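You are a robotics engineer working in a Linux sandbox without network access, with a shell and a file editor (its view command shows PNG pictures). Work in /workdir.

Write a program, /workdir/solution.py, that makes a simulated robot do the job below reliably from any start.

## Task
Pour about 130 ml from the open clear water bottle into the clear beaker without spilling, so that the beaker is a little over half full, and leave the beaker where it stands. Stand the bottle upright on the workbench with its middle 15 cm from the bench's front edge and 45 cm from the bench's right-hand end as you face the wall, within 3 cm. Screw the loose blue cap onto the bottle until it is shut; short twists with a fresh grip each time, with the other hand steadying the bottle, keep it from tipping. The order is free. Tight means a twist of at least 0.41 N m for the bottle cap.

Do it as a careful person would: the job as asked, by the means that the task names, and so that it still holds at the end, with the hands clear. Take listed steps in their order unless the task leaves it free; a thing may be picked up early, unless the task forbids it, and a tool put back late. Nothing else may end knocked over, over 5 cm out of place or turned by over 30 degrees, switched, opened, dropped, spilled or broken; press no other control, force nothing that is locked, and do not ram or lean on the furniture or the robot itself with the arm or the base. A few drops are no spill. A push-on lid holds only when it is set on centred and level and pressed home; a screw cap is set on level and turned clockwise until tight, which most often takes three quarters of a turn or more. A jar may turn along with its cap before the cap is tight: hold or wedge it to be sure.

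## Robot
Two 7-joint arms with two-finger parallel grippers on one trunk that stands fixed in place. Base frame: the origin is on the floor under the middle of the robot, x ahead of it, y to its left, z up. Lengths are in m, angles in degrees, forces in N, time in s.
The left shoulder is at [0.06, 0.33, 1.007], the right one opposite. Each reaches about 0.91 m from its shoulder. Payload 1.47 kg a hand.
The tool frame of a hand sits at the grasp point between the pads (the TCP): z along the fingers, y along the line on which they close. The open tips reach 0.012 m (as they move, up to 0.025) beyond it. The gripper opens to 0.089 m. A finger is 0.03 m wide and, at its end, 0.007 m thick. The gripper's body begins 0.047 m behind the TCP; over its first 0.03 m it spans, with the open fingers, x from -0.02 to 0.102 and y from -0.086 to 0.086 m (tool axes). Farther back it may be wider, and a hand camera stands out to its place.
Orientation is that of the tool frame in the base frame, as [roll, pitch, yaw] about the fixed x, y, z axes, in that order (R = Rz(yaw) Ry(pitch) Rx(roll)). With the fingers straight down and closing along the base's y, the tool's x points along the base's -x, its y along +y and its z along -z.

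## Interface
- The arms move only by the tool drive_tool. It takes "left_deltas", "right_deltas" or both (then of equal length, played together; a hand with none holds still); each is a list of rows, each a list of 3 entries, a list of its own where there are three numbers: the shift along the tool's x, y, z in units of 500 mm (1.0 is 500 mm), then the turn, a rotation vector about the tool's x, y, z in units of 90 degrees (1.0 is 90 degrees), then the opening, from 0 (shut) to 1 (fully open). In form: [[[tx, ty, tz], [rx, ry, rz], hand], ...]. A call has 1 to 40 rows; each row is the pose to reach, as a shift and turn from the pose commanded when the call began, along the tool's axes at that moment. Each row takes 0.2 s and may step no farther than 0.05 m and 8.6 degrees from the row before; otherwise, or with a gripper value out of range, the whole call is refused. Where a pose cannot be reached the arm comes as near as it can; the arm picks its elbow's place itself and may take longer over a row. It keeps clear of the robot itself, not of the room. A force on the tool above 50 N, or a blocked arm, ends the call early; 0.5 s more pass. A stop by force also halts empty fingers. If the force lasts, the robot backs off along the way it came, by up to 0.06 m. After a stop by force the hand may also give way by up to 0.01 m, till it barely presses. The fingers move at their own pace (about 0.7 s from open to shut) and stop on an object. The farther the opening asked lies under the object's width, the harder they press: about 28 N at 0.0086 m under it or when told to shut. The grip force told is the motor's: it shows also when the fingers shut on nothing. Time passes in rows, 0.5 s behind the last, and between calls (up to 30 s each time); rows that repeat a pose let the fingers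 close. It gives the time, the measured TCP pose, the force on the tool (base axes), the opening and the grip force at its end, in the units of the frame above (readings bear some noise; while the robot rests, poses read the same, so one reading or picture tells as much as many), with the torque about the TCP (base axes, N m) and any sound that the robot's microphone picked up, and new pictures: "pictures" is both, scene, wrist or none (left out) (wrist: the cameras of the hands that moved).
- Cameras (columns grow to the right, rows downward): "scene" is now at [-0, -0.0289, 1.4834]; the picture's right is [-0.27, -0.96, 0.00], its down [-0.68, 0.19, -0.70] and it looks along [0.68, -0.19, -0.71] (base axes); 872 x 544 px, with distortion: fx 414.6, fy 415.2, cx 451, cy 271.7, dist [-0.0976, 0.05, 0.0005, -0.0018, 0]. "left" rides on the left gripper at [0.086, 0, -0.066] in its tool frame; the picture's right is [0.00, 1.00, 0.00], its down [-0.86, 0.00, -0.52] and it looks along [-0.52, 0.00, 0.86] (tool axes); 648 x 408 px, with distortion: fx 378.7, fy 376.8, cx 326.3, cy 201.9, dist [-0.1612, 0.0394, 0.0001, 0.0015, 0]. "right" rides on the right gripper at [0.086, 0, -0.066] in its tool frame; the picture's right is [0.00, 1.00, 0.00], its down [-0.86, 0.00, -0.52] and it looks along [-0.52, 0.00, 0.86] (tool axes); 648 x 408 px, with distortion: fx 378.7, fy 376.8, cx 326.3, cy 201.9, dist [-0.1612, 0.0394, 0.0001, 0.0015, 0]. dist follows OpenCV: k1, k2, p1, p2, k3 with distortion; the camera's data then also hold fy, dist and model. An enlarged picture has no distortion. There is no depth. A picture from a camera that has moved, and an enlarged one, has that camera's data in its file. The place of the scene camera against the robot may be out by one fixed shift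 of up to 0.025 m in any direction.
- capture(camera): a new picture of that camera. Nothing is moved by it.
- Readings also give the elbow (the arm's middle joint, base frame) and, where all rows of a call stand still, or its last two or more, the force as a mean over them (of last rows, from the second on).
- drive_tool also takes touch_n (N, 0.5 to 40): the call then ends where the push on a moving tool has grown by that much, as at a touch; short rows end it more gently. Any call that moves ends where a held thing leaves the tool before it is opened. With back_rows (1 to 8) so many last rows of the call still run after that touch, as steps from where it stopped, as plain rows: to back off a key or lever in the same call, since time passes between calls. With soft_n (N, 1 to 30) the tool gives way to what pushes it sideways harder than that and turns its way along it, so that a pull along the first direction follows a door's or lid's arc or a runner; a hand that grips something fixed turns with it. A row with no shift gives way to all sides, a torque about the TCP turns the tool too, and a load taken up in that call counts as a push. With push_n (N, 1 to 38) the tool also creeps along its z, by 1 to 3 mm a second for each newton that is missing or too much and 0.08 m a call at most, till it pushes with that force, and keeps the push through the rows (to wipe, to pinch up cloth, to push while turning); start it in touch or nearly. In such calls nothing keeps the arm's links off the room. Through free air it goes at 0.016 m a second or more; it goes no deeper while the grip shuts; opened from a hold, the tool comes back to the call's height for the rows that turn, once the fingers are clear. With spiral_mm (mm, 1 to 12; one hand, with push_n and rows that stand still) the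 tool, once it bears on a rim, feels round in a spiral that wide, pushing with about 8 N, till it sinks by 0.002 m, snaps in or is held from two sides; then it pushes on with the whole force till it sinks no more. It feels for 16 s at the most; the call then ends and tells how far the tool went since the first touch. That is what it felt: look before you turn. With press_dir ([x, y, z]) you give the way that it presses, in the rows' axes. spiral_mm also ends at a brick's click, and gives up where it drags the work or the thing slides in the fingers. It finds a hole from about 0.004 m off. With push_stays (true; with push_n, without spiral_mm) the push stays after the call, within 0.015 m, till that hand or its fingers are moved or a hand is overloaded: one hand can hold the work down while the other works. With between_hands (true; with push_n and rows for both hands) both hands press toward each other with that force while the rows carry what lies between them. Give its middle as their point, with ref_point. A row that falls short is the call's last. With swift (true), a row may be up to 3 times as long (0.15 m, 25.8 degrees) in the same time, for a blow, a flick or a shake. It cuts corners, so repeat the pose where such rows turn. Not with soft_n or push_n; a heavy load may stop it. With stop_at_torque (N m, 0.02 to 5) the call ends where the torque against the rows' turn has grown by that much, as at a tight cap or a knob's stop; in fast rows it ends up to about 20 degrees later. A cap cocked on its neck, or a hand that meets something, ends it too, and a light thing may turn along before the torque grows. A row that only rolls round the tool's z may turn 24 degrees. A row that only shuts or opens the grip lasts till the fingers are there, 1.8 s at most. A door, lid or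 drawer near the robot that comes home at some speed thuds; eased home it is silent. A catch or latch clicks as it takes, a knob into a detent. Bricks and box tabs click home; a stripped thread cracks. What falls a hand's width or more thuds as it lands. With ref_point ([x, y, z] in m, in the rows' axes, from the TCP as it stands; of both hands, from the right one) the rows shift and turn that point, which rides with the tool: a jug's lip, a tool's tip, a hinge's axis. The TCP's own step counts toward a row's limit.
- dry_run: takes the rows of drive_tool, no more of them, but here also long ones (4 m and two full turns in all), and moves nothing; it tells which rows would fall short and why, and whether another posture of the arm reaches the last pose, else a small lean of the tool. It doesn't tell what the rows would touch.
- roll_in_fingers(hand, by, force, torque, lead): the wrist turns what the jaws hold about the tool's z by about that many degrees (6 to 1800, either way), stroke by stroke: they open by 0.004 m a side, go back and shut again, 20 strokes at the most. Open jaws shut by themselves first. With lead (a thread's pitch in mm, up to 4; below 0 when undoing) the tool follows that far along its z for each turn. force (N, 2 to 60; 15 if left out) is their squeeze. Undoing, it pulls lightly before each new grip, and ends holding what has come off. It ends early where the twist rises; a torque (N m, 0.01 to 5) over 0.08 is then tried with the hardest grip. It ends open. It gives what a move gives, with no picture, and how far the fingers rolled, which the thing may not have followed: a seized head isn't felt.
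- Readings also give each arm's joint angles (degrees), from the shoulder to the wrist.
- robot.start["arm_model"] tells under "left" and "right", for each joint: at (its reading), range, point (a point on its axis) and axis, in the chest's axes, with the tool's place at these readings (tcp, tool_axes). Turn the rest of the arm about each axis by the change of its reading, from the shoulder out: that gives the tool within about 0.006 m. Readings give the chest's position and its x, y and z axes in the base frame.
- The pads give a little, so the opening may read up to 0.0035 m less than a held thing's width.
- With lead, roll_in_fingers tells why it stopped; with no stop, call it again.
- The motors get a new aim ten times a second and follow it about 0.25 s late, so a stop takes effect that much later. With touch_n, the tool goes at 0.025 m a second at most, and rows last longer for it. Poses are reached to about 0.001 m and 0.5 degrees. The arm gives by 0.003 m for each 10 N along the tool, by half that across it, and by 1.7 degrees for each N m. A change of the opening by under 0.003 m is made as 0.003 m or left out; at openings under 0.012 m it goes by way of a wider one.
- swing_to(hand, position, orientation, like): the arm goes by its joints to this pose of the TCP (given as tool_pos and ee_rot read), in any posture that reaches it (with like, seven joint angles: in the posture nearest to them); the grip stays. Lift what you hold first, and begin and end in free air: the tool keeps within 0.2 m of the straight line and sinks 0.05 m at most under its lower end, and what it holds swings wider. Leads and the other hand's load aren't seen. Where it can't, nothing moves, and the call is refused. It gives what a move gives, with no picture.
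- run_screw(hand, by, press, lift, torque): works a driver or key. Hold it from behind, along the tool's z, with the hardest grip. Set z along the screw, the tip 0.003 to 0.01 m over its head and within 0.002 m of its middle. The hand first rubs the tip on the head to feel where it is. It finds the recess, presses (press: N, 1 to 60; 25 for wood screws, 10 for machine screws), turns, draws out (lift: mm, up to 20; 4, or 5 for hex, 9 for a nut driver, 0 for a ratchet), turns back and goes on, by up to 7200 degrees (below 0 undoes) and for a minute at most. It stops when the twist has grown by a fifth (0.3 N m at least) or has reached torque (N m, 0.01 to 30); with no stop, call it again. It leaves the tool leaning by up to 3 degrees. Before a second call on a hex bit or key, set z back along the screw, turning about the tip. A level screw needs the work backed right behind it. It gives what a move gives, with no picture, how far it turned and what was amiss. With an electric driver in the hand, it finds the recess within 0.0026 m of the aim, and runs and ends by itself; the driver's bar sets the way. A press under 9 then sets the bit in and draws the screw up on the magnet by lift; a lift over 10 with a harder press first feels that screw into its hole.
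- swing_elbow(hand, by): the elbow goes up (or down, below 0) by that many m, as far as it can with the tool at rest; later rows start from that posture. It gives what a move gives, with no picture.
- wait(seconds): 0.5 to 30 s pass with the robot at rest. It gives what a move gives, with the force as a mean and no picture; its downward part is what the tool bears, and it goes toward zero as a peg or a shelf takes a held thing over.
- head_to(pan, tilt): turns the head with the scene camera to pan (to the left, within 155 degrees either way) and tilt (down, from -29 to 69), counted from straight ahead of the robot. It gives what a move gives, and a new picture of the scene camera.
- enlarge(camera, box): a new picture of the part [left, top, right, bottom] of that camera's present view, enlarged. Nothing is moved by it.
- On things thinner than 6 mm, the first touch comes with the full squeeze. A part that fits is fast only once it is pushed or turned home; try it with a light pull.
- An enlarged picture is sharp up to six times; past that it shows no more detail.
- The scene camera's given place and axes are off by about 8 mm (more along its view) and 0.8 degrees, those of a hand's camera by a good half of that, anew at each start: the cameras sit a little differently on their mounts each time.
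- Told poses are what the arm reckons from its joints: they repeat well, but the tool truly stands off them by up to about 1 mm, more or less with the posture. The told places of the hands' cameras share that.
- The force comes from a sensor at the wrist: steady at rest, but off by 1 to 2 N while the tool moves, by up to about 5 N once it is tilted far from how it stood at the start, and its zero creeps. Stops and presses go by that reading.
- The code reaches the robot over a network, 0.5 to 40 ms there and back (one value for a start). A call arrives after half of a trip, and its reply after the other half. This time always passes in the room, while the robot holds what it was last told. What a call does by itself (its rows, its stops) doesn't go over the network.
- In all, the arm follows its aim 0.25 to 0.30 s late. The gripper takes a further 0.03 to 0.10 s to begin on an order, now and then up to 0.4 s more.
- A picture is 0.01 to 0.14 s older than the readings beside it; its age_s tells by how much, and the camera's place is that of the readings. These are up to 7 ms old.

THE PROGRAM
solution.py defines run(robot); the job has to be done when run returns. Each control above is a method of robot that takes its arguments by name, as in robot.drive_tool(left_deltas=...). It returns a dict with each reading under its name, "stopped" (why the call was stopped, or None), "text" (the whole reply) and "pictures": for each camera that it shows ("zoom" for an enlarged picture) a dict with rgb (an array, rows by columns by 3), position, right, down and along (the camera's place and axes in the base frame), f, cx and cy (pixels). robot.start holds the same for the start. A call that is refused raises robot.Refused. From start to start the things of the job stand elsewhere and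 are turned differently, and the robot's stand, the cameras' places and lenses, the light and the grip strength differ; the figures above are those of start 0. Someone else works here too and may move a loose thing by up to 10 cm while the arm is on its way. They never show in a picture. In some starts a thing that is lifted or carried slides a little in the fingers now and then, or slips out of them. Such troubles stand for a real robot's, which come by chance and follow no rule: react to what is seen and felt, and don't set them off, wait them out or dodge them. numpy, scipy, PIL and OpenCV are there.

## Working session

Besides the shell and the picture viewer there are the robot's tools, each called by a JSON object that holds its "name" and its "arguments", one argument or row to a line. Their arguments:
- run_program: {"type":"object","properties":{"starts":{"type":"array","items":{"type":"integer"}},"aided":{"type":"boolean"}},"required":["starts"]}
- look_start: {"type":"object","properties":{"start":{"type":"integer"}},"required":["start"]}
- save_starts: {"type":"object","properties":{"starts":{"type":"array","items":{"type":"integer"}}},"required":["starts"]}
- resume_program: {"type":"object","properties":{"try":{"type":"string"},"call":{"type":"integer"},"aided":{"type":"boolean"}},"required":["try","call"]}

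Start 0 reads:
time: 0.0
left_tool_pos: [0.3421, 0.1908, 1.2712]
left_ee_rot: [-180.0, 0.1, -179.9]
left_ft_force: [0.0, 0.0, 0.0]
left_wrist_torque: [0.0, 0.0, 0.0]
left_grip_width: 0.0887
left_grip_force: 0.0
left_joint angles: [85.8, -25.2, -35.5, 81.7, -16.4, 118.1, -134.9]
left_elbow: [0.0839, 0.418, 1.2899]
right_tool_pos: [0.383, -0.0812, 1.1882]
right_ee_rot: [180.0, 0.1, -180.0]
right_ft_force: [0.0, 0.0, 0.0]
right_wrist_torque: [0.0, 0.0, 0.0]
right_grip_width: 0.0887
right_grip_force: 0.0
right_joint angles: [36.9, -9.1, 0.7, 90.1, 0.0, 99.0, -142.4]
right_elbow: [0.0641, -0.3262, 1.305]
chest position: [0.0003, -0.0002, 1.0071]
chest axes: [[1.0, -0.0002, 0.0], [0.0002, 1.0, 0.0], [0.0, 0.0, 1.0]]
head pan, tilt: [-15.8, 45.3]
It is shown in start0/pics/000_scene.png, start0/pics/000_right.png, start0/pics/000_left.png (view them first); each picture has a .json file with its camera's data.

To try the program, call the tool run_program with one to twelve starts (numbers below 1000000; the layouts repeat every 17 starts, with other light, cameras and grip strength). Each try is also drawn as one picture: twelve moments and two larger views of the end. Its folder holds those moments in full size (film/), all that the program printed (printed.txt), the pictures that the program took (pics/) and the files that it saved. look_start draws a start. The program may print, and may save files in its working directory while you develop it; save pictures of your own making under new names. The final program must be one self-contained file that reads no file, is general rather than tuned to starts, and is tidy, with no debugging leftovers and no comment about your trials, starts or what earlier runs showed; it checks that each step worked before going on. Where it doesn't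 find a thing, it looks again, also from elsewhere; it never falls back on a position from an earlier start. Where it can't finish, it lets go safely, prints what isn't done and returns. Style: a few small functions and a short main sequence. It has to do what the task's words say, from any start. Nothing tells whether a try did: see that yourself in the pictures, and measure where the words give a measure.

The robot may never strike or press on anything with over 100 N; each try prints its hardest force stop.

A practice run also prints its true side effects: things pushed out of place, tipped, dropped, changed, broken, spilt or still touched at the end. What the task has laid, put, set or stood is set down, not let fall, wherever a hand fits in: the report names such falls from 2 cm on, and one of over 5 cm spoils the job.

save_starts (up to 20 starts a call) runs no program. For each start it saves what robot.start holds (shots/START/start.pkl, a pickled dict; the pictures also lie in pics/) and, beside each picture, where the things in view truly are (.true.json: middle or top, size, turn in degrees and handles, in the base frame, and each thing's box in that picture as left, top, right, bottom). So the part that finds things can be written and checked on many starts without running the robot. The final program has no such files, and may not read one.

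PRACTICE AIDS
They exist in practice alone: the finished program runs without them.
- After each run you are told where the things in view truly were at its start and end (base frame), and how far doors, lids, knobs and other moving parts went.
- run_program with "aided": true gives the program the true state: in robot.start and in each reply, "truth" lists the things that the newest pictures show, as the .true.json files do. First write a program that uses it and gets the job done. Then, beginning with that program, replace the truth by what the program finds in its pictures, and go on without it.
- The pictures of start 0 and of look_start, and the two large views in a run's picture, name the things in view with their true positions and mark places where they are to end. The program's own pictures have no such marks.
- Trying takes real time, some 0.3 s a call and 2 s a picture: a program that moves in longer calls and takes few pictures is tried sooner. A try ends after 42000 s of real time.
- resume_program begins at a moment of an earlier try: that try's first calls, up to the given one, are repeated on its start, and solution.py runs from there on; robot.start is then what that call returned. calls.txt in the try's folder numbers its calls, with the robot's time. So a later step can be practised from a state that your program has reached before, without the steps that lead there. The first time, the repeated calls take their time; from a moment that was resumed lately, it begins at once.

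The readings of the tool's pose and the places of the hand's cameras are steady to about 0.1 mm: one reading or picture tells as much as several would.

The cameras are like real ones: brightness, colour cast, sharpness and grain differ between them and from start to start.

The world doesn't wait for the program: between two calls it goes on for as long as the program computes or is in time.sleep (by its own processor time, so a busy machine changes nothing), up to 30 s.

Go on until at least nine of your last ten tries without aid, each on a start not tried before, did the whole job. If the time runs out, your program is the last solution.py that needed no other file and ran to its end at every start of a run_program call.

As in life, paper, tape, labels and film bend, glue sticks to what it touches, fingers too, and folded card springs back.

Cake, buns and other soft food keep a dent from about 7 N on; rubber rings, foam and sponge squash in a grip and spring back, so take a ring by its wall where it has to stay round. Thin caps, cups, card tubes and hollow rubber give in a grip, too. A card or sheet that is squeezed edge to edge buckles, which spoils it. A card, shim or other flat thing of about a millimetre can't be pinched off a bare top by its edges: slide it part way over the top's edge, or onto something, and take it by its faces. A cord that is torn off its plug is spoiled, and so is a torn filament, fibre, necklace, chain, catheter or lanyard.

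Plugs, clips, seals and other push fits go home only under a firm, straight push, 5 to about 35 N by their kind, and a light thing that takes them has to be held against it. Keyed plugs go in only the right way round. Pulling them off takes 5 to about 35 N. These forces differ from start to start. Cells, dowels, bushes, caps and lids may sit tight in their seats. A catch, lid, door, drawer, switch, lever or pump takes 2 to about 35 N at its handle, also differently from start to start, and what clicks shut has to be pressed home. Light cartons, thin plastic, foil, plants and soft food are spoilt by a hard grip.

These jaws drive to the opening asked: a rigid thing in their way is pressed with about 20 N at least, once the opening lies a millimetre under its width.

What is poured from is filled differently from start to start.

```bash
cd /workdir; ls -laR . | head -50; cat start0/pics/*.json; nproc; free -g; python3 -c "import numpy, scipy, cv2, PIL; print(numpy.__version__, scipy.__version__, cv2.__version__, PIL.__version__)"
```

```text
.:
total 16
drwxr-xr-x  4 agent agent 4096 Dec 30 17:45 .
drwxr-xr-x 22 root  root  4096 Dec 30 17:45 ..
drwxr-xr-x  2 agent agent 4096 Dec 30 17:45 pics
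drwxr-xr-x  3 agent agent 4096 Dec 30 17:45 start0

./pics:
total 8
drwxr-xr-x 2 agent agent 4096 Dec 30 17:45 .
drwxr-xr-x 4 agent agent 4096 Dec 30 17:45 ..

./start0:
total 12
drwxr-xr-x 3 agent agent 4096 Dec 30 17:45 .
drwxr-xr-x 4 agent agent 4096 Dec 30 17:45 ..
drwxr-xr-x 2 agent agent 4096 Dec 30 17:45 pics

./start0/pics:
total 1260
drwxr-xr-x 2 agent agent   4096 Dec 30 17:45 .
drwxr-xr-x 3 agent agent   4096 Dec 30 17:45 ..
-rw-r--r-- 1 agent agent    275 Jan  1  1970 000_left.json
-rw-r--r-- 1 agent agent 338169 Jan  1  1970 000_left.png
-rw-r--r-- 1 agent agent    274 Jan  1  1970 000_right.json
-rw-r--r-- 1 agent agent 333225 Jan  1  1970 000_right.png
-rw-r--r-- 1 agent agent    272 Jan  1  1970 000_scene.json
-rw-r--r-- 1 agent agent 593758 Jan  1  1970 000_scene.png
{"position": [0.2561, 0.1915, 1.3376], "right": [-0.0003, 1.0, -0.0011], "down": [0.8547, 0.0009, 0.5192], "along": [0.5192, -0.0007, -0.8547], "f": 378.7, "cx": 326.3, "cy": 201.9, "fy": 376.8, "dist": [-0.1612, 0.0394, 0.0001, 0.0015, 0], "model": "radial", "age_s": 0.037}{"position": [0.2967, -0.0822, 1.2543], "right": [0.0021, 1.0, -0.0012], "down": [0.8554, -0.0012, 0.518], "along": [0.518, -0.0021, -0.8554], "f": 378.7, "cx": 326.3, "cy": 201.9, "fy": 376.8, "dist": [-0.1612, 0.0394, 0.0001, 0.0015, 0], "model": "radial", "age_s": 0.038}{"position": [-0.0, -0.0289, 1.4834], "right": [-0.2729, -0.962, 0.0], "down": [-0.6837, 0.194, -0.7036], "along": [0.6768, -0.192, -0.7106], "f": 414.6, "cx": 451.0, "cy": 271.7, "fy": 415.2, "dist": [-0.0976, 0.05, 0.0005, -0.0018, 0], "model": "radial", "age_s": 0.041}2
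               total        used        free      shared  buff/cache   available
Mem:               3           0           3           0           0           3
Swap:              0           0           0
2.3.5 1.16.1 4.12.0 12.3.0
```

View /workdir/start0/pics/000_scene.png

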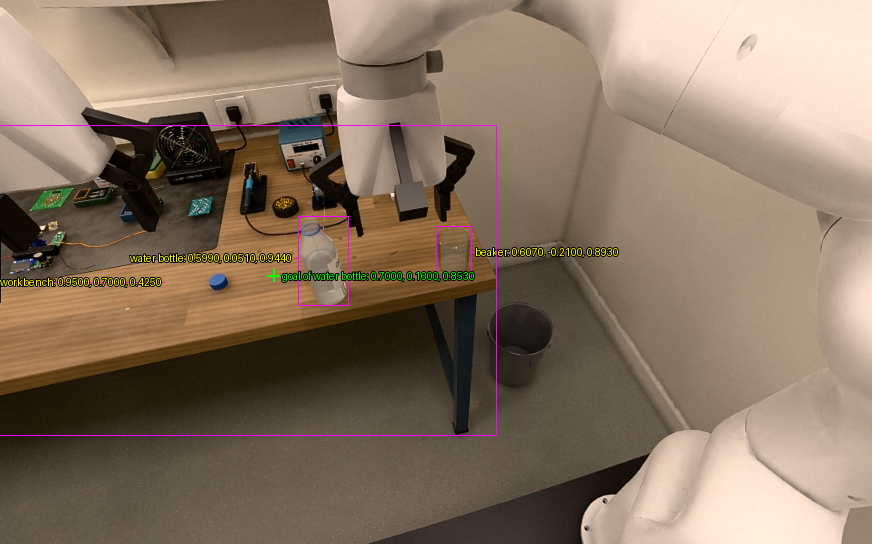

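View /workdir/start0/pics/000_right.png

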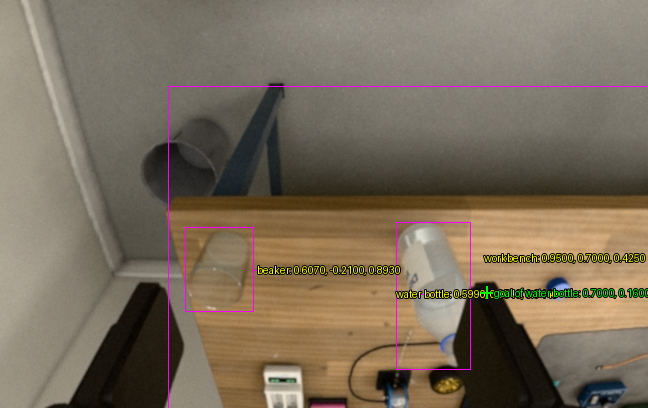

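View /workdir/start0/pics/000_left.png

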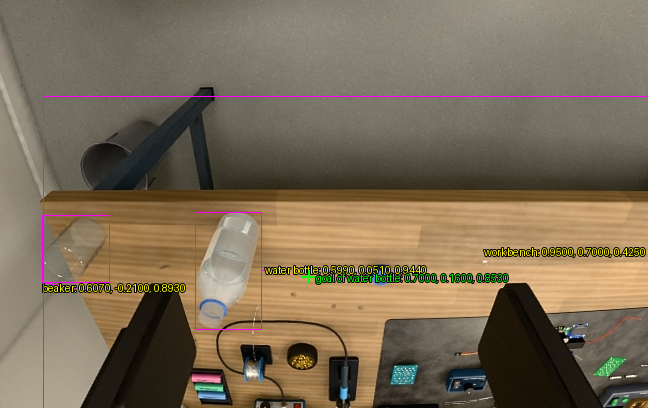

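{"name": "save_starts", "arguments": {
  "starts": [0,1,2,3,4,5,6,7,8,9,10,11,12,13,14,15,16]
}}

```text
shots/0: start.pkl, pics/000_scene.true.json, pics/000_right.true.json, pics/000_left.true.json
shots/1: start.pkl, pics/000_scene.true.json, pics/000_right.true.json, pics/000_left.true.json
shots/2: start.pkl, pics/000_scene.true.json, pics/000_right.true.json, pics/000_left.true.json
shots/3: start.pkl, pics/000_scene.true.json, pics/000_right.true.json, pics/000_left.true.json
shots/4: start.pkl, pics/000_scene.true.json, pics/000_right.true.json, pics/000_left.true.json
shots/5: start.pkl, pics/000_scene.true.json, pics/000_right.true.json, pics/000_left.true.json
shots/6: start.pkl, pics/000_scene.true.json, pics/000_right.true.json, pics/000_left.true.json
shots/7: start.pkl, pics/000_scene.true.json, pics/000_right.true.json, pics/000_left.true.json
shots/8: start.pkl, pics/000_scene.true.json, pics/000_right.true.json, pics/000_left.true.json
shots/9: start.pkl, pics/000_scene.true.json, pics/000_right.true.json, pics/000_left.true.json
shots/10: start.pkl, pics/000_scene.true.json, pics/000_right.true.json, pics/000_left.true.json
shots/11: start.pkl, pics/000_scene.true.json, pics/000_right.true.json, pics/000_left.true.json
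shots/12: start.pkl, pics/000_scene.true.json, pics/000_right.true.json, pics/000_left.true.json
shots/13: start.pkl, pics/000_scene.true.json, pics/000_right.true.json, pics/000_left.true.json
shots/14: start.pkl, pics/000_scene.true.json, pics/000_right.true.json, pics/000_left.true.json
shots/15: start.pkl, pics/000_scene.true.json, pics/000_right.true.json, pics/000_left.true.json
shots/16: start.pkl, pics/000_scene.true.json, pics/000_right.true.json, pics/000_left.true.json
```

```bash
cd /workdir; ls -R shots/0; cat shots/0/pics/000_scene.true.json; echo; python3 -c "
import pickle, numpy as np
s=pickle.load(open('shots/0/start.pkl','rb'))
for k,v in s.items():
    if k=='pictures':
        for c,p in v.items():
            print(c,{a:(b.shape if a=='rgb' else b) for a,b in p.items()})
    else: print(k,repr(v))
"
```

```text
shots/0:
pics
start.pkl

shots/0/pics:
000_left.json
000_left.png
000_left.true.json
000_right.json
000_right.png
000_right.true.json
000_scene.json
000_scene.png
000_scene.true.json
{"time_s": 0.0, "things": [{"name": "water bottle", "centre": [0.599, 0.051, 0.944], "size": [0.066, 0.066, 0.188], "yaw": 29.0, "tilt": 0, "foot_top_z": [0.85, 1.038], "box": [298, 216, 348, 305]}, {"name": "beaker", "centre": [0.607, -0.21, 0.893], "size": [0.068, 0.066, 0.085], "yaw": 145.0, "tilt": 0, "foot_top_z": [0.85, 0.935], "box": [436, 226, 471, 277]}, {"name": "workbench", "centre": [0.95, 0.7, 0.425], "size": [1.98, 0.8, 0.85], "yaw": -90.0, "tilt": 0, "foot_top_z": [0.0, 0.85], "box": [-3, 125, 496, 435]}]}
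stopped None
text 'time: 0.0\nleft_tool_pos: [0.3421, 0.1908, 1.2712]\nleft_ee_rot: [-180.0, 0.1, -179.9]\nleft_ft_force: [0.0, 0.0, 0.0]\nleft_wrist_torque: [0.0, 0.0, 0.0]\nleft_grip_width: 0.0887\nleft_grip_force: 0.0\nleft_joint angles: [85.8, -25.2, -35.5, 81.7, -16.4, 118.1, -134.9]\nleft_elbow: [0.0839, 0.418, 1.2899]\nright_tool_pos: [0.383, -0.0812, 1.1882]\nright_ee_rot: [180.0, 0.1, -180.0]\nright_ft_force: [0.0, 0.0, 0.0]\nright_wrist_torque: [0.0, 0.0, 0.0]\nright_grip_width: 0.0887\nright_grip_force: 0.0\nright_joint angles: [36.9, -9.1, 0.7, 90.1, 0.0, 99.0, -142.4]\nright_elbow: [0.0641, -0.3262, 1.305]\nchest position: [0.0003, -0.0002, 1.0071]\nchest axes: [[1.0, -0.0002, 0.0], [0.0002, 1.0, 0.0], [0.0, 0.0, 1.0]]\nhead pan, tilt: [-15.8, 45.3]'
time 0.0
left_tool_pos [0.3421, 0.1908, 1.2712]
left_ee_rot [-180.0, 0.1, -179.9]
left_ft_force [0.0, 0.0, 0.0]
left_wrist_torque [0.0, 0.0, 0.0]
left_grip_width 0.0887
left_grip_force 0.0
left_joint angles [85.8, -25.2, -35.5, 81.7, -16.4, 118.1, -134.9]
left_elbow [0.0839, 0.418, 1.2899]
right_tool_pos [0.383, -0.0812, 1.1882]
right_ee_rot [180.0, 0.1, -180.0]
right_ft_force [0.0, 0.0, 0.0]
right_wrist_torque [0.0, 0.0, 0.0]
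right_grip_width 0.0887
right_grip_force 0.0
right_joint angles [36.9, -9.1, 0.7, 90.1, 0.0, 99.0, -142.4]
right_elbow [0.0641, -0.3262, 1.305]
chest position [0.0003, -0.0002, 1.0071]
chest axes [[1.0, -0.0002, 0.0], [0.0002, 1.0, 0.0], [0.0, 0.0, 1.0]]
head pan, tilt [-15.8, 45.3]
scene {'position': array([-0.    , -0.0289,  1.4834]), 'right': array([-0.2729, -0.962 ,  0.    ]), 'down': array([-0.6837,  0.194 , -0.7036]), 'along': array([ 0.6768, -0.192 , -0.7106]), 'f': 414.6, 'cx': 451.0, 'cy': 271.7, 'fy': 415.2, 'dist': array([-0.0976,  0.05  ,  0.0005, -0.0018,  0.    ]), 'model': 'radial', 'age_s': 0.041, 'rgb': (544, 872, 3)}
right {'position': array([ 0.2967, -0.0822,  1.2543]), 'right': array([ 0.0021,  1.    , -0.0012]), 'down': array([ 0.8554, -0.0012,  0.518 ]), 'along': array([ 0.518 , -0.0021, -0.8554]), 'f': 378.7, 'cx': 326.3, 'cy': 201.9, 'fy': 376.8, 'dist': array([-1.612e-01,  3.940e-02,  1.000e-04,  1.500e-03,  0.000e+00]), 'model': 'radial', 'age_s': 0.038, 'rgb': (408, 648, 3)}
left {'position': array([0.2561, 0.1915, 1.3376]), 'right': array([-3.0e-04,  1.0e+00, -1.1e-03]), 'down': array([0.8547, 0.0009, 0.5192]), 'along': array([ 5.192e-01, -7.000e-04, -8.547e-01]), 'f': 378.7, 'cx': 326.3, 'cy': 201.9, 'fy': 376.8, 'dist': array([-1.612e-01,  3.940e-02,  1.000e-04,  1.500e-03,  0.000e+00]), 'model': 'radial', 'age_s': 0.037, 'rgb': (408, 648, 3)}
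arm_model {'left': {'at': [85.8, -25.22, -35.52, 81.74, -16.4, 118.15, -134.9], 'range': [[-175.0, 175.0], [-116.0, 118.0], [-175.0, 175.0], [-3.0, 181.0], [-175.0, 175.0], [-95.0, 178.0], [-175.0, 175.0]], 'point': [[0.06, 0.33, 0.0], [0.06, 0.33, 0.0], [0.0509, 0.4545, 0.2651], [0.0841, 0.4182, 0.2833], [0.2878, 0.2449, 0.5109], [0.2878, 0.2449, 0.5109], [0.3417, 0.1911, 0.414]], 'axis': [[0.0, 0.0, -1.0], [0.9973, 0.0732, 0.0], [0.0312, -0.425, -0.9047], [0.7733, 0.5837, -0.2476], [-0.6222, 0.6236, -0.4733], [0.7074, 0.7068, 0.0012], [-0.002, 0.0004, 1.0]], 'slides': [False, False, False, False, False, False, False], 'tcp': [0.342, 0.1911, 0.2642], 'tool_axes': [[-1.0, -0.0013, -0.002], [-0.0013, 1.0, -0.0004], [0.002, -0.0004, -1.0]]}, 'right': {'at': [36.87, -9.11, 0.67, 90.07, 0.04, 99.01, -142.42], 'range': [[-175.0, 175.0], [-116.0, 118.0], [-175.0, 175.0], [-3.0, 181.0], [-175.0, 175.0], [-95.0, 178.0], [-175.0, 175.0]], 'point': [[0.06, -0.33, 0.0], [0.06, -0.33, 0.0], [0.0229, -0.3578, 0.2893], [0.064, -0.3262, 0.2976], [0.3224, -0.1274, 0.428], [0.3224, -0.1274, 0.428], [0.3828, -0.0811, 0.331]], 'axis': [[0.0, 0.0, 1.0], [-0.6, 0.8, 0.0], [-0.1266, -0.095, 0.9874], [-0.6093, 0.793, -0.0019], [0.7829, 0.6019, 0.1571], [-0.6094, 0.7929, -0.0011], [0.0011, -0.0006, -1.0]], 'slides': [False, False, False, False, False, False, False], 'tcp': [0.3829, -0.0812, 0.1812], 'tool_axes': [[-1.0, 0.0006, -0.0011], [0.0006, 1.0, -0.0006], [0.0011, -0.0006, -1.0]]}}
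```

```bash
cd /workdir; python3 -c "
import json,pickle
for i in range(17):
    s=pickle.load(open(f'shots/{i}/start.pkl','rb'))
    seen={}
    for c in ['scene','left','right']:
        t=json.load(open(f'shots/{i}/pics/000_{c}.true.json'))
        for o in (t if isinstance(t,list) else t.get('things',t)):
            seen[o['name']]=o
    print(i, [ (k,v) for k,v in s.items() if 'head' in k], s['left_tool_pos'], s['right_tool_pos'])
    for k,o in seen.items(): print('    ',{a:b for a,b in o.items() if a!='box'})
"
```

```text
0 [('head pan, tilt', [-15.8, 45.3])] [0.3421, 0.1908, 1.2712] [0.383, -0.0812, 1.1882]
     {'name': 'water bottle', 'centre': [0.599, 0.051, 0.944], 'size': [0.066, 0.066, 0.188], 'yaw': 29.0, 'tilt': 0, 'foot_top_z': [0.85, 1.038]}
     {'name': 'beaker', 'centre': [0.607, -0.21, 0.893], 'size': [0.068, 0.066, 0.085], 'yaw': 145.0, 'tilt': 0, 'foot_top_z': [0.85, 0.935]}
     {'name': 'workbench', 'centre': [0.95, 0.7, 0.425], 'size': [1.98, 0.8, 0.85], 'yaw': -90.0, 'tilt': 0, 'foot_top_z': [0.0, 0.85]}
1 [('head pan, tilt', [-20.2, 44.8])] [0.3632, 0.1465, 1.2124] [0.3368, -0.2002, 1.172]
     {'name': 'water bottle', 'centre': [0.593, -0.046, 0.944], 'size': [0.066, 0.066, 0.188], 'yaw': 149.0, 'tilt': 0, 'foot_top_z': [0.85, 1.038]}
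     {'name': 'beaker', 'centre': [0.62, -0.341, 0.893], 'size': [0.068, 0.066, 0.085], 'yaw': 40.0, 'tilt': 0, 'foot_top_z': [0.85, 0.935]}
     {'name': 'workbench', 'centre': [0.9, 0.6, 0.425], 'size': [1.98, 0.8, 0.85], 'yaw': -90.0, 'tilt': 0, 'foot_top_z': [0.0, 0.85]}
     {'name': 'bottle cap', 'centre': [0.64, 0.18, 0.858], 'size': [0.034, 0.034, 0.016], 'yaw': -90.0, 'tilt': 0, 'foot_top_z': [0.85, 0.866]}
2 [('head pan, tilt', [-14.6, 40.6])] [0.2958, 0.125, 1.2627] [0.3772, -0.1057, 1.2212]
     {'name': 'water bottle', 'centre': [0.682, 0.008, 0.944], 'size': [0.066, 0.066, 0.188], 'yaw': 44.0, 'tilt': 0, 'foot_top_z': [0.85, 1.038]}
     {'name': 'beaker', 'centre': [0.647, -0.109, 0.893], 'size': [0.068, 0.066, 0.085], 'yaw': -79.0, 'tilt': 0, 'foot_top_z': [0.85, 0.935]}
     {'name': 'workbench', 'centre': [0.95, 0.65, 0.425], 'size': [1.98, 0.8, 0.85], 'yaw': -90.0, 'tilt': 0, 'foot_top_z': [0.0, 0.85]}
3 [('head pan, tilt', [-1.7, 45.6])] [0.3588, 0.1572, 1.1757] [0.3743, -0.1155, 1.1848]
     {'name': 'water bottle', 'centre': [0.612, -0.022, 0.944], 'size': [0.066, 0.066, 0.188], 'yaw': -17.0, 'tilt': 0, 'foot_top_z': [0.85, 1.038]}
     {'name': 'beaker', 'centre': [0.608, -0.163, 0.893], 'size': [0.068, 0.066, 0.085], 'yaw': -117.0, 'tilt': 0, 'foot_top_z': [0.85, 0.935]}
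     {'name': 'workbench', 'centre': [0.95, 0.6, 0.425], 'size': [1.98, 0.8, 0.85], 'yaw': -90.0, 'tilt': 0, 'foot_top_z': [0.0, 0.85]}
4 [('head pan, tilt', [7.4, 42.5])] [0.3421, 0.1904, 1.2759] [0.3703, -0.127, 1.2278]
     {'name': 'water bottle', 'centre': [0.637, 0.009, 0.944], 'size': [0.066, 0.066, 0.188], 'yaw': 95.0, 'tilt': 0, 'foot_top_z': [0.85, 1.038]}
     {'name': 'beaker', 'centre': [0.827, -0.184, 0.893], 'size': [0.068, 0.066, 0.085], 'yaw': -106.0, 'tilt': 0, 'foot_top_z': [0.85, 0.935]}
     {'name': 'workbench', 'centre': [1.0, 0.7, 0.425], 'size': [1.98, 0.8, 0.85], 'yaw': -90.0, 'tilt': 0, 'foot_top_z': [0.0, 0.85]}
5 [('head pan, tilt', [-1.0, 42.2])] [0.3548, 0.1659, 1.1861] [0.3529, -0.1702, 1.2468]
     {'name': 'water bottle', 'centre': [0.676, -0.047, 0.944], 'size': [0.066, 0.066, 0.188], 'yaw': 179.0, 'tilt': 0, 'foot_top_z': [0.85, 1.038]}
     {'name': 'beaker', 'centre': [0.679, -0.143, 0.893], 'size': [0.068, 0.066, 0.085], 'yaw': -105.0, 'tilt': 0, 'foot_top_z': [0.85, 0.935]}
     {'name': 'workbench', 'centre': [0.9, 0.65, 0.425], 'size': [1.98, 0.8, 0.85], 'yaw': -90.0, 'tilt': 0, 'foot_top_z': [0.0, 0.85]}
     {'name': 'bottle cap', 'centre': [0.64, 0.23, 0.858], 'size': [0.034, 0.034, 0.016], 'yaw': -90.0, 'tilt': 0, 'foot_top_z': [0.85, 0.866]}
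6 [('head pan, tilt', [9.3, 39.1])] [0.3541, 0.1684, 1.2343] [0.3077, -0.0911, 1.2557]
     {'name': 'water bottle', 'centre': [0.673, 0.037, 0.944], 'size': [0.066, 0.066, 0.188], 'yaw': 44.0, 'tilt': 0, 'foot_top_z': [0.85, 1.038]}
     {'name': 'beaker', 'centre': [0.651, -0.269, 0.893], 'size': [0.068, 0.066, 0.085], 'yaw': -116.0, 'tilt': 0, 'foot_top_z': [0.85, 0.935]}
     {'name': 'workbench', 'centre': [0.95, 0.65, 0.425], 'size': [1.98, 0.8, 0.85], 'yaw': -90.0, 'tilt': 0, 'foot_top_z': [0.0, 0.85]}
7 [('head pan, tilt', [1.1, 43.0])] [0.3303, 0.2103, 1.1888] [0.3729, -0.1214, 1.2262]
     {'name': 'water bottle', 'centre': [0.769, 0.007, 0.944], 'size': [0.066, 0.066, 0.188], 'yaw': 25.0, 'tilt': 0, 'foot_top_z': [0.85, 1.038]}
     {'name': 'beaker', 'centre': [0.7, -0.11, 0.893], 'size': [0.068, 0.066, 0.085], 'yaw': 121.0, 'tilt': 0, 'foot_top_z': [0.85, 0.935]}
     {'name': 'workbench', 'centre': [1.0, 0.7, 0.425], 'size': [1.98, 0.8, 0.85], 'yaw': -90.0, 'tilt': 0, 'foot_top_z': [0.0, 0.85]}
8 [('head pan, tilt', [0.1, 36.4])] [0.348, 0.1797, 1.2654] [0.3109, -0.0768, 1.2681]
     {'name': 'water bottle', 'centre': [0.711, 0.081, 0.944], 'size': [0.066, 0.066, 0.188], 'yaw': -55.0, 'tilt': 0, 'foot_top_z': [0.85, 1.038]}
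     {'name': 'beaker', 'centre': [0.597, 0.008, 0.893], 'size': [0.068, 0.066, 0.085], 'yaw': -131.0, 'tilt': 0, 'foot_top_z': [0.85, 0.935]}
     {'name': 'workbench', 'centre': [0.95, 0.7, 0.425], 'size': [1.98, 0.8, 0.85], 'yaw': -90.0, 'tilt': 0, 'foot_top_z': [0.0, 0.85]}
9 [('head pan, tilt', [-16.1, 39.0])] [0.3022, 0.1054, 1.2638] [0.3742, -0.1148, 1.1979]
     {'name': 'water bottle', 'centre': [0.548, 0.002, 0.944], 'size': [0.066, 0.066, 0.188], 'yaw': -19.0, 'tilt': 0, 'foot_top_z': [0.85, 1.038]}
     {'name': 'beaker', 'centre': [0.669, -0.281, 0.893], 'size': [0.068, 0.066, 0.085], 'yaw': 56.0, 'tilt': 0, 'foot_top_z': [0.85, 0.935]}
     {'name': 'workbench', 'centre': [0.9, 0.65, 0.425], 'size': [1.98, 0.8, 0.85], 'yaw': -90.0, 'tilt': 0, 'foot_top_z': [0.0, 0.85]}
10 [('head pan, tilt', [-5.2, 43.0])] [0.3647, 0.1414, 1.1967] [0.3612, -0.1502, 1.1957]
     {'name': 'water bottle', 'centre': [0.577, 0.016, 0.944], 'size': [0.066, 0.066, 0.188], 'yaw': 70.0, 'tilt': 0, 'foot_top_z': [0.85, 1.038]}
     {'name': 'beaker', 'centre': [0.723, -0.22, 0.893], 'size': [0.068, 0.066, 0.085], 'yaw': -139.0, 'tilt': 0, 'foot_top_z': [0.85, 0.935]}
     {'name': 'workbench', 'centre': [0.9, 0.7, 0.425], 'size': [1.98, 0.8, 0.85], 'yaw': -90.0, 'tilt': 0, 'foot_top_z': [0.0, 0.85]}
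11 [('head pan, tilt', [-1.6, 40.1])] [0.3637, 0.146, 1.1855] [0.3491, -0.179, 1.2138]
     {'name': 'water bottle', 'centre': [0.648, -0.049, 0.944], 'size': [0.066, 0.066, 0.188], 'yaw': 20.0, 'tilt': 0, 'foot_top_z': [0.85, 1.038]}
     {'name': 'beaker', 'centre': [0.762, -0.151, 0.893], 'size': [0.068, 0.066, 0.085], 'yaw': 26.0, 'tilt': 0, 'foot_top_z': [0.85, 0.935]}
     {'name': 'workbench', 'centre': [0.95, 0.65, 0.425], 'size': [1.98, 0.8, 0.85], 'yaw': -90.0, 'tilt': 0, 'foot_top_z': [0.0, 0.85]}
12 [('head pan, tilt', [-11.8, 50.8])] [0.3597, 0.1552, 1.2598] [0.3429, -0.189, 1.26]
     {'name': 'water bottle', 'centre': [0.592, -0.069, 0.944], 'size': [0.066, 0.066, 0.188], 'yaw': 151.0, 'tilt': 0, 'foot_top_z': [0.85, 1.038]}
     {'name': 'beaker', 'centre': [0.603, -0.229, 0.893], 'size': [0.068, 0.066, 0.085], 'yaw': -138.0, 'tilt': 0, 'foot_top_z': [0.85, 0.935]}
     {'name': 'workbench', 'centre': [0.95, 0.6, 0.425], 'size': [1.98, 0.8, 0.85], 'yaw': -90.0, 'tilt': 0, 'foot_top_z': [0.0, 0.85]}
13 [('head pan, tilt', [0.6, 42.3])] [0.4012, 0.2306, 1.1727] [0.2982, -0.1182, 1.2636]
     {'name': 'water bottle', 'centre': [0.613, -0.03, 0.944], 'size': [0.066, 0.066, 0.188], 'yaw': 162.0, 'tilt': 0, 'foot_top_z': [0.85, 1.038]}
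     {'name': 'beaker', 'centre': [0.75, -0.158, 0.893], 'size': [0.068, 0.066, 0.085], 'yaw': -4.0, 'tilt': 0, 'foot_top_z': [0.85, 0.935]}
     {'name': 'workbench', 'centre': [0.95, 0.65, 0.425], 'size': [1.98, 0.8, 0.85], 'yaw': -90.0, 'tilt': 0, 'foot_top_z': [0.0, 0.85]}
     {'name': 'bottle cap', 'centre': [0.69, 0.23, 0.858], 'size': [0.034, 0.034, 0.016], 'yaw': -90.0, 'tilt': 0, 'foot_top_z': [0.85, 0.866]}
14 [('head pan, tilt', [-0.4, 35.1])] [0.3216, 0.223, 1.2594] [0.3115, -0.0752, 1.2515]
     {'name': 'water bottle', 'centre': [0.612, 0.031, 0.944], 'size': [0.066, 0.066, 0.188], 'yaw': -126.0, 'tilt': 0, 'foot_top_z': [0.85, 1.038]}
     {'name': 'beaker', 'centre': [0.583, -0.072, 0.893], 'size': [0.068, 0.066, 0.085], 'yaw': 24.0, 'tilt': 0, 'foot_top_z': [0.85, 0.935]}
     {'name': 'workbench', 'centre': [0.9, 0.7, 0.425], 'size': [1.98, 0.8, 0.85], 'yaw': -90.0, 'tilt': 0, 'foot_top_z': [0.0, 0.85]}
15 [('head pan, tilt', [2.8, 46.6])] [0.3379, 0.198, 1.2179] [0.3726, -0.1198, 1.1817]
     {'name': 'water bottle', 'centre': [0.728, 0.005, 0.944], 'size': [0.066, 0.066, 0.188], 'yaw': 170.0, 'tilt': 0, 'foot_top_z': [0.85, 1.038]}
     {'name': 'beaker', 'centre': [0.633, -0.193, 0.893], 'size': [0.068, 0.066, 0.085], 'yaw': 178.0, 'tilt': 0, 'foot_top_z': [0.85, 0.935]}
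     {'name': 'workbench', 'centre': [0.95, 0.65, 0.425], 'size': [1.98, 0.8, 0.85], 'yaw': -90.0, 'tilt': 0, 'foot_top_z': [0.0, 0.85]}
16 [('head pan, tilt', [5.7, 52.0])] [0.3287, 0.2129, 1.2105] [0.3053, -0.0973, 1.2582]
     {'name': 'water bottle', 'centre': [0.663, 0.074, 0.944], 'size': [0.066, 0.066, 0.188], 'yaw': -43.0, 'tilt': 0, 'foot_top_z': [0.85, 1.038]}
     {'name': 'beaker', 'centre': [0.633, -0.19, 0.893], 'size': [0.068, 0.066, 0.085], 'yaw': -120.0, 'tilt': 0, 'foot_top_z': [0.85, 0.935]}
     {'name': 'workbench', 'centre': [0.95, 0.7, 0.425], 'size': [1.98, 0.8, 0.85], 'yaw': -90.0, 'tilt': 0, 'foot_top_z': [0.0, 0.85]}
```

```bash
cd /workdir; mkdir -p dev view; python3 -c "
import pickle, numpy as np, cv2
ims=[]
for i in range(17):
    s=pickle.load(open(f'shots/{i}/start.pkl','rb'))
    im=s['pictures']['scene']['rgb'][:,:,::-1].copy()
    cv2.putText(im,str(i),(10,530),0,1.2,(0,255,255),2)
    ims.append(im)
ims.append(ims[0]*0)
for k in range(3):
    g=ims[6*k:6*k+6]
    cv2.imwrite(f'view/sc{k}.png',np.vstack([np.hstack(g[2*r:2*r+2]) for r in range(3)]))
"
```

```text
(no output)
```

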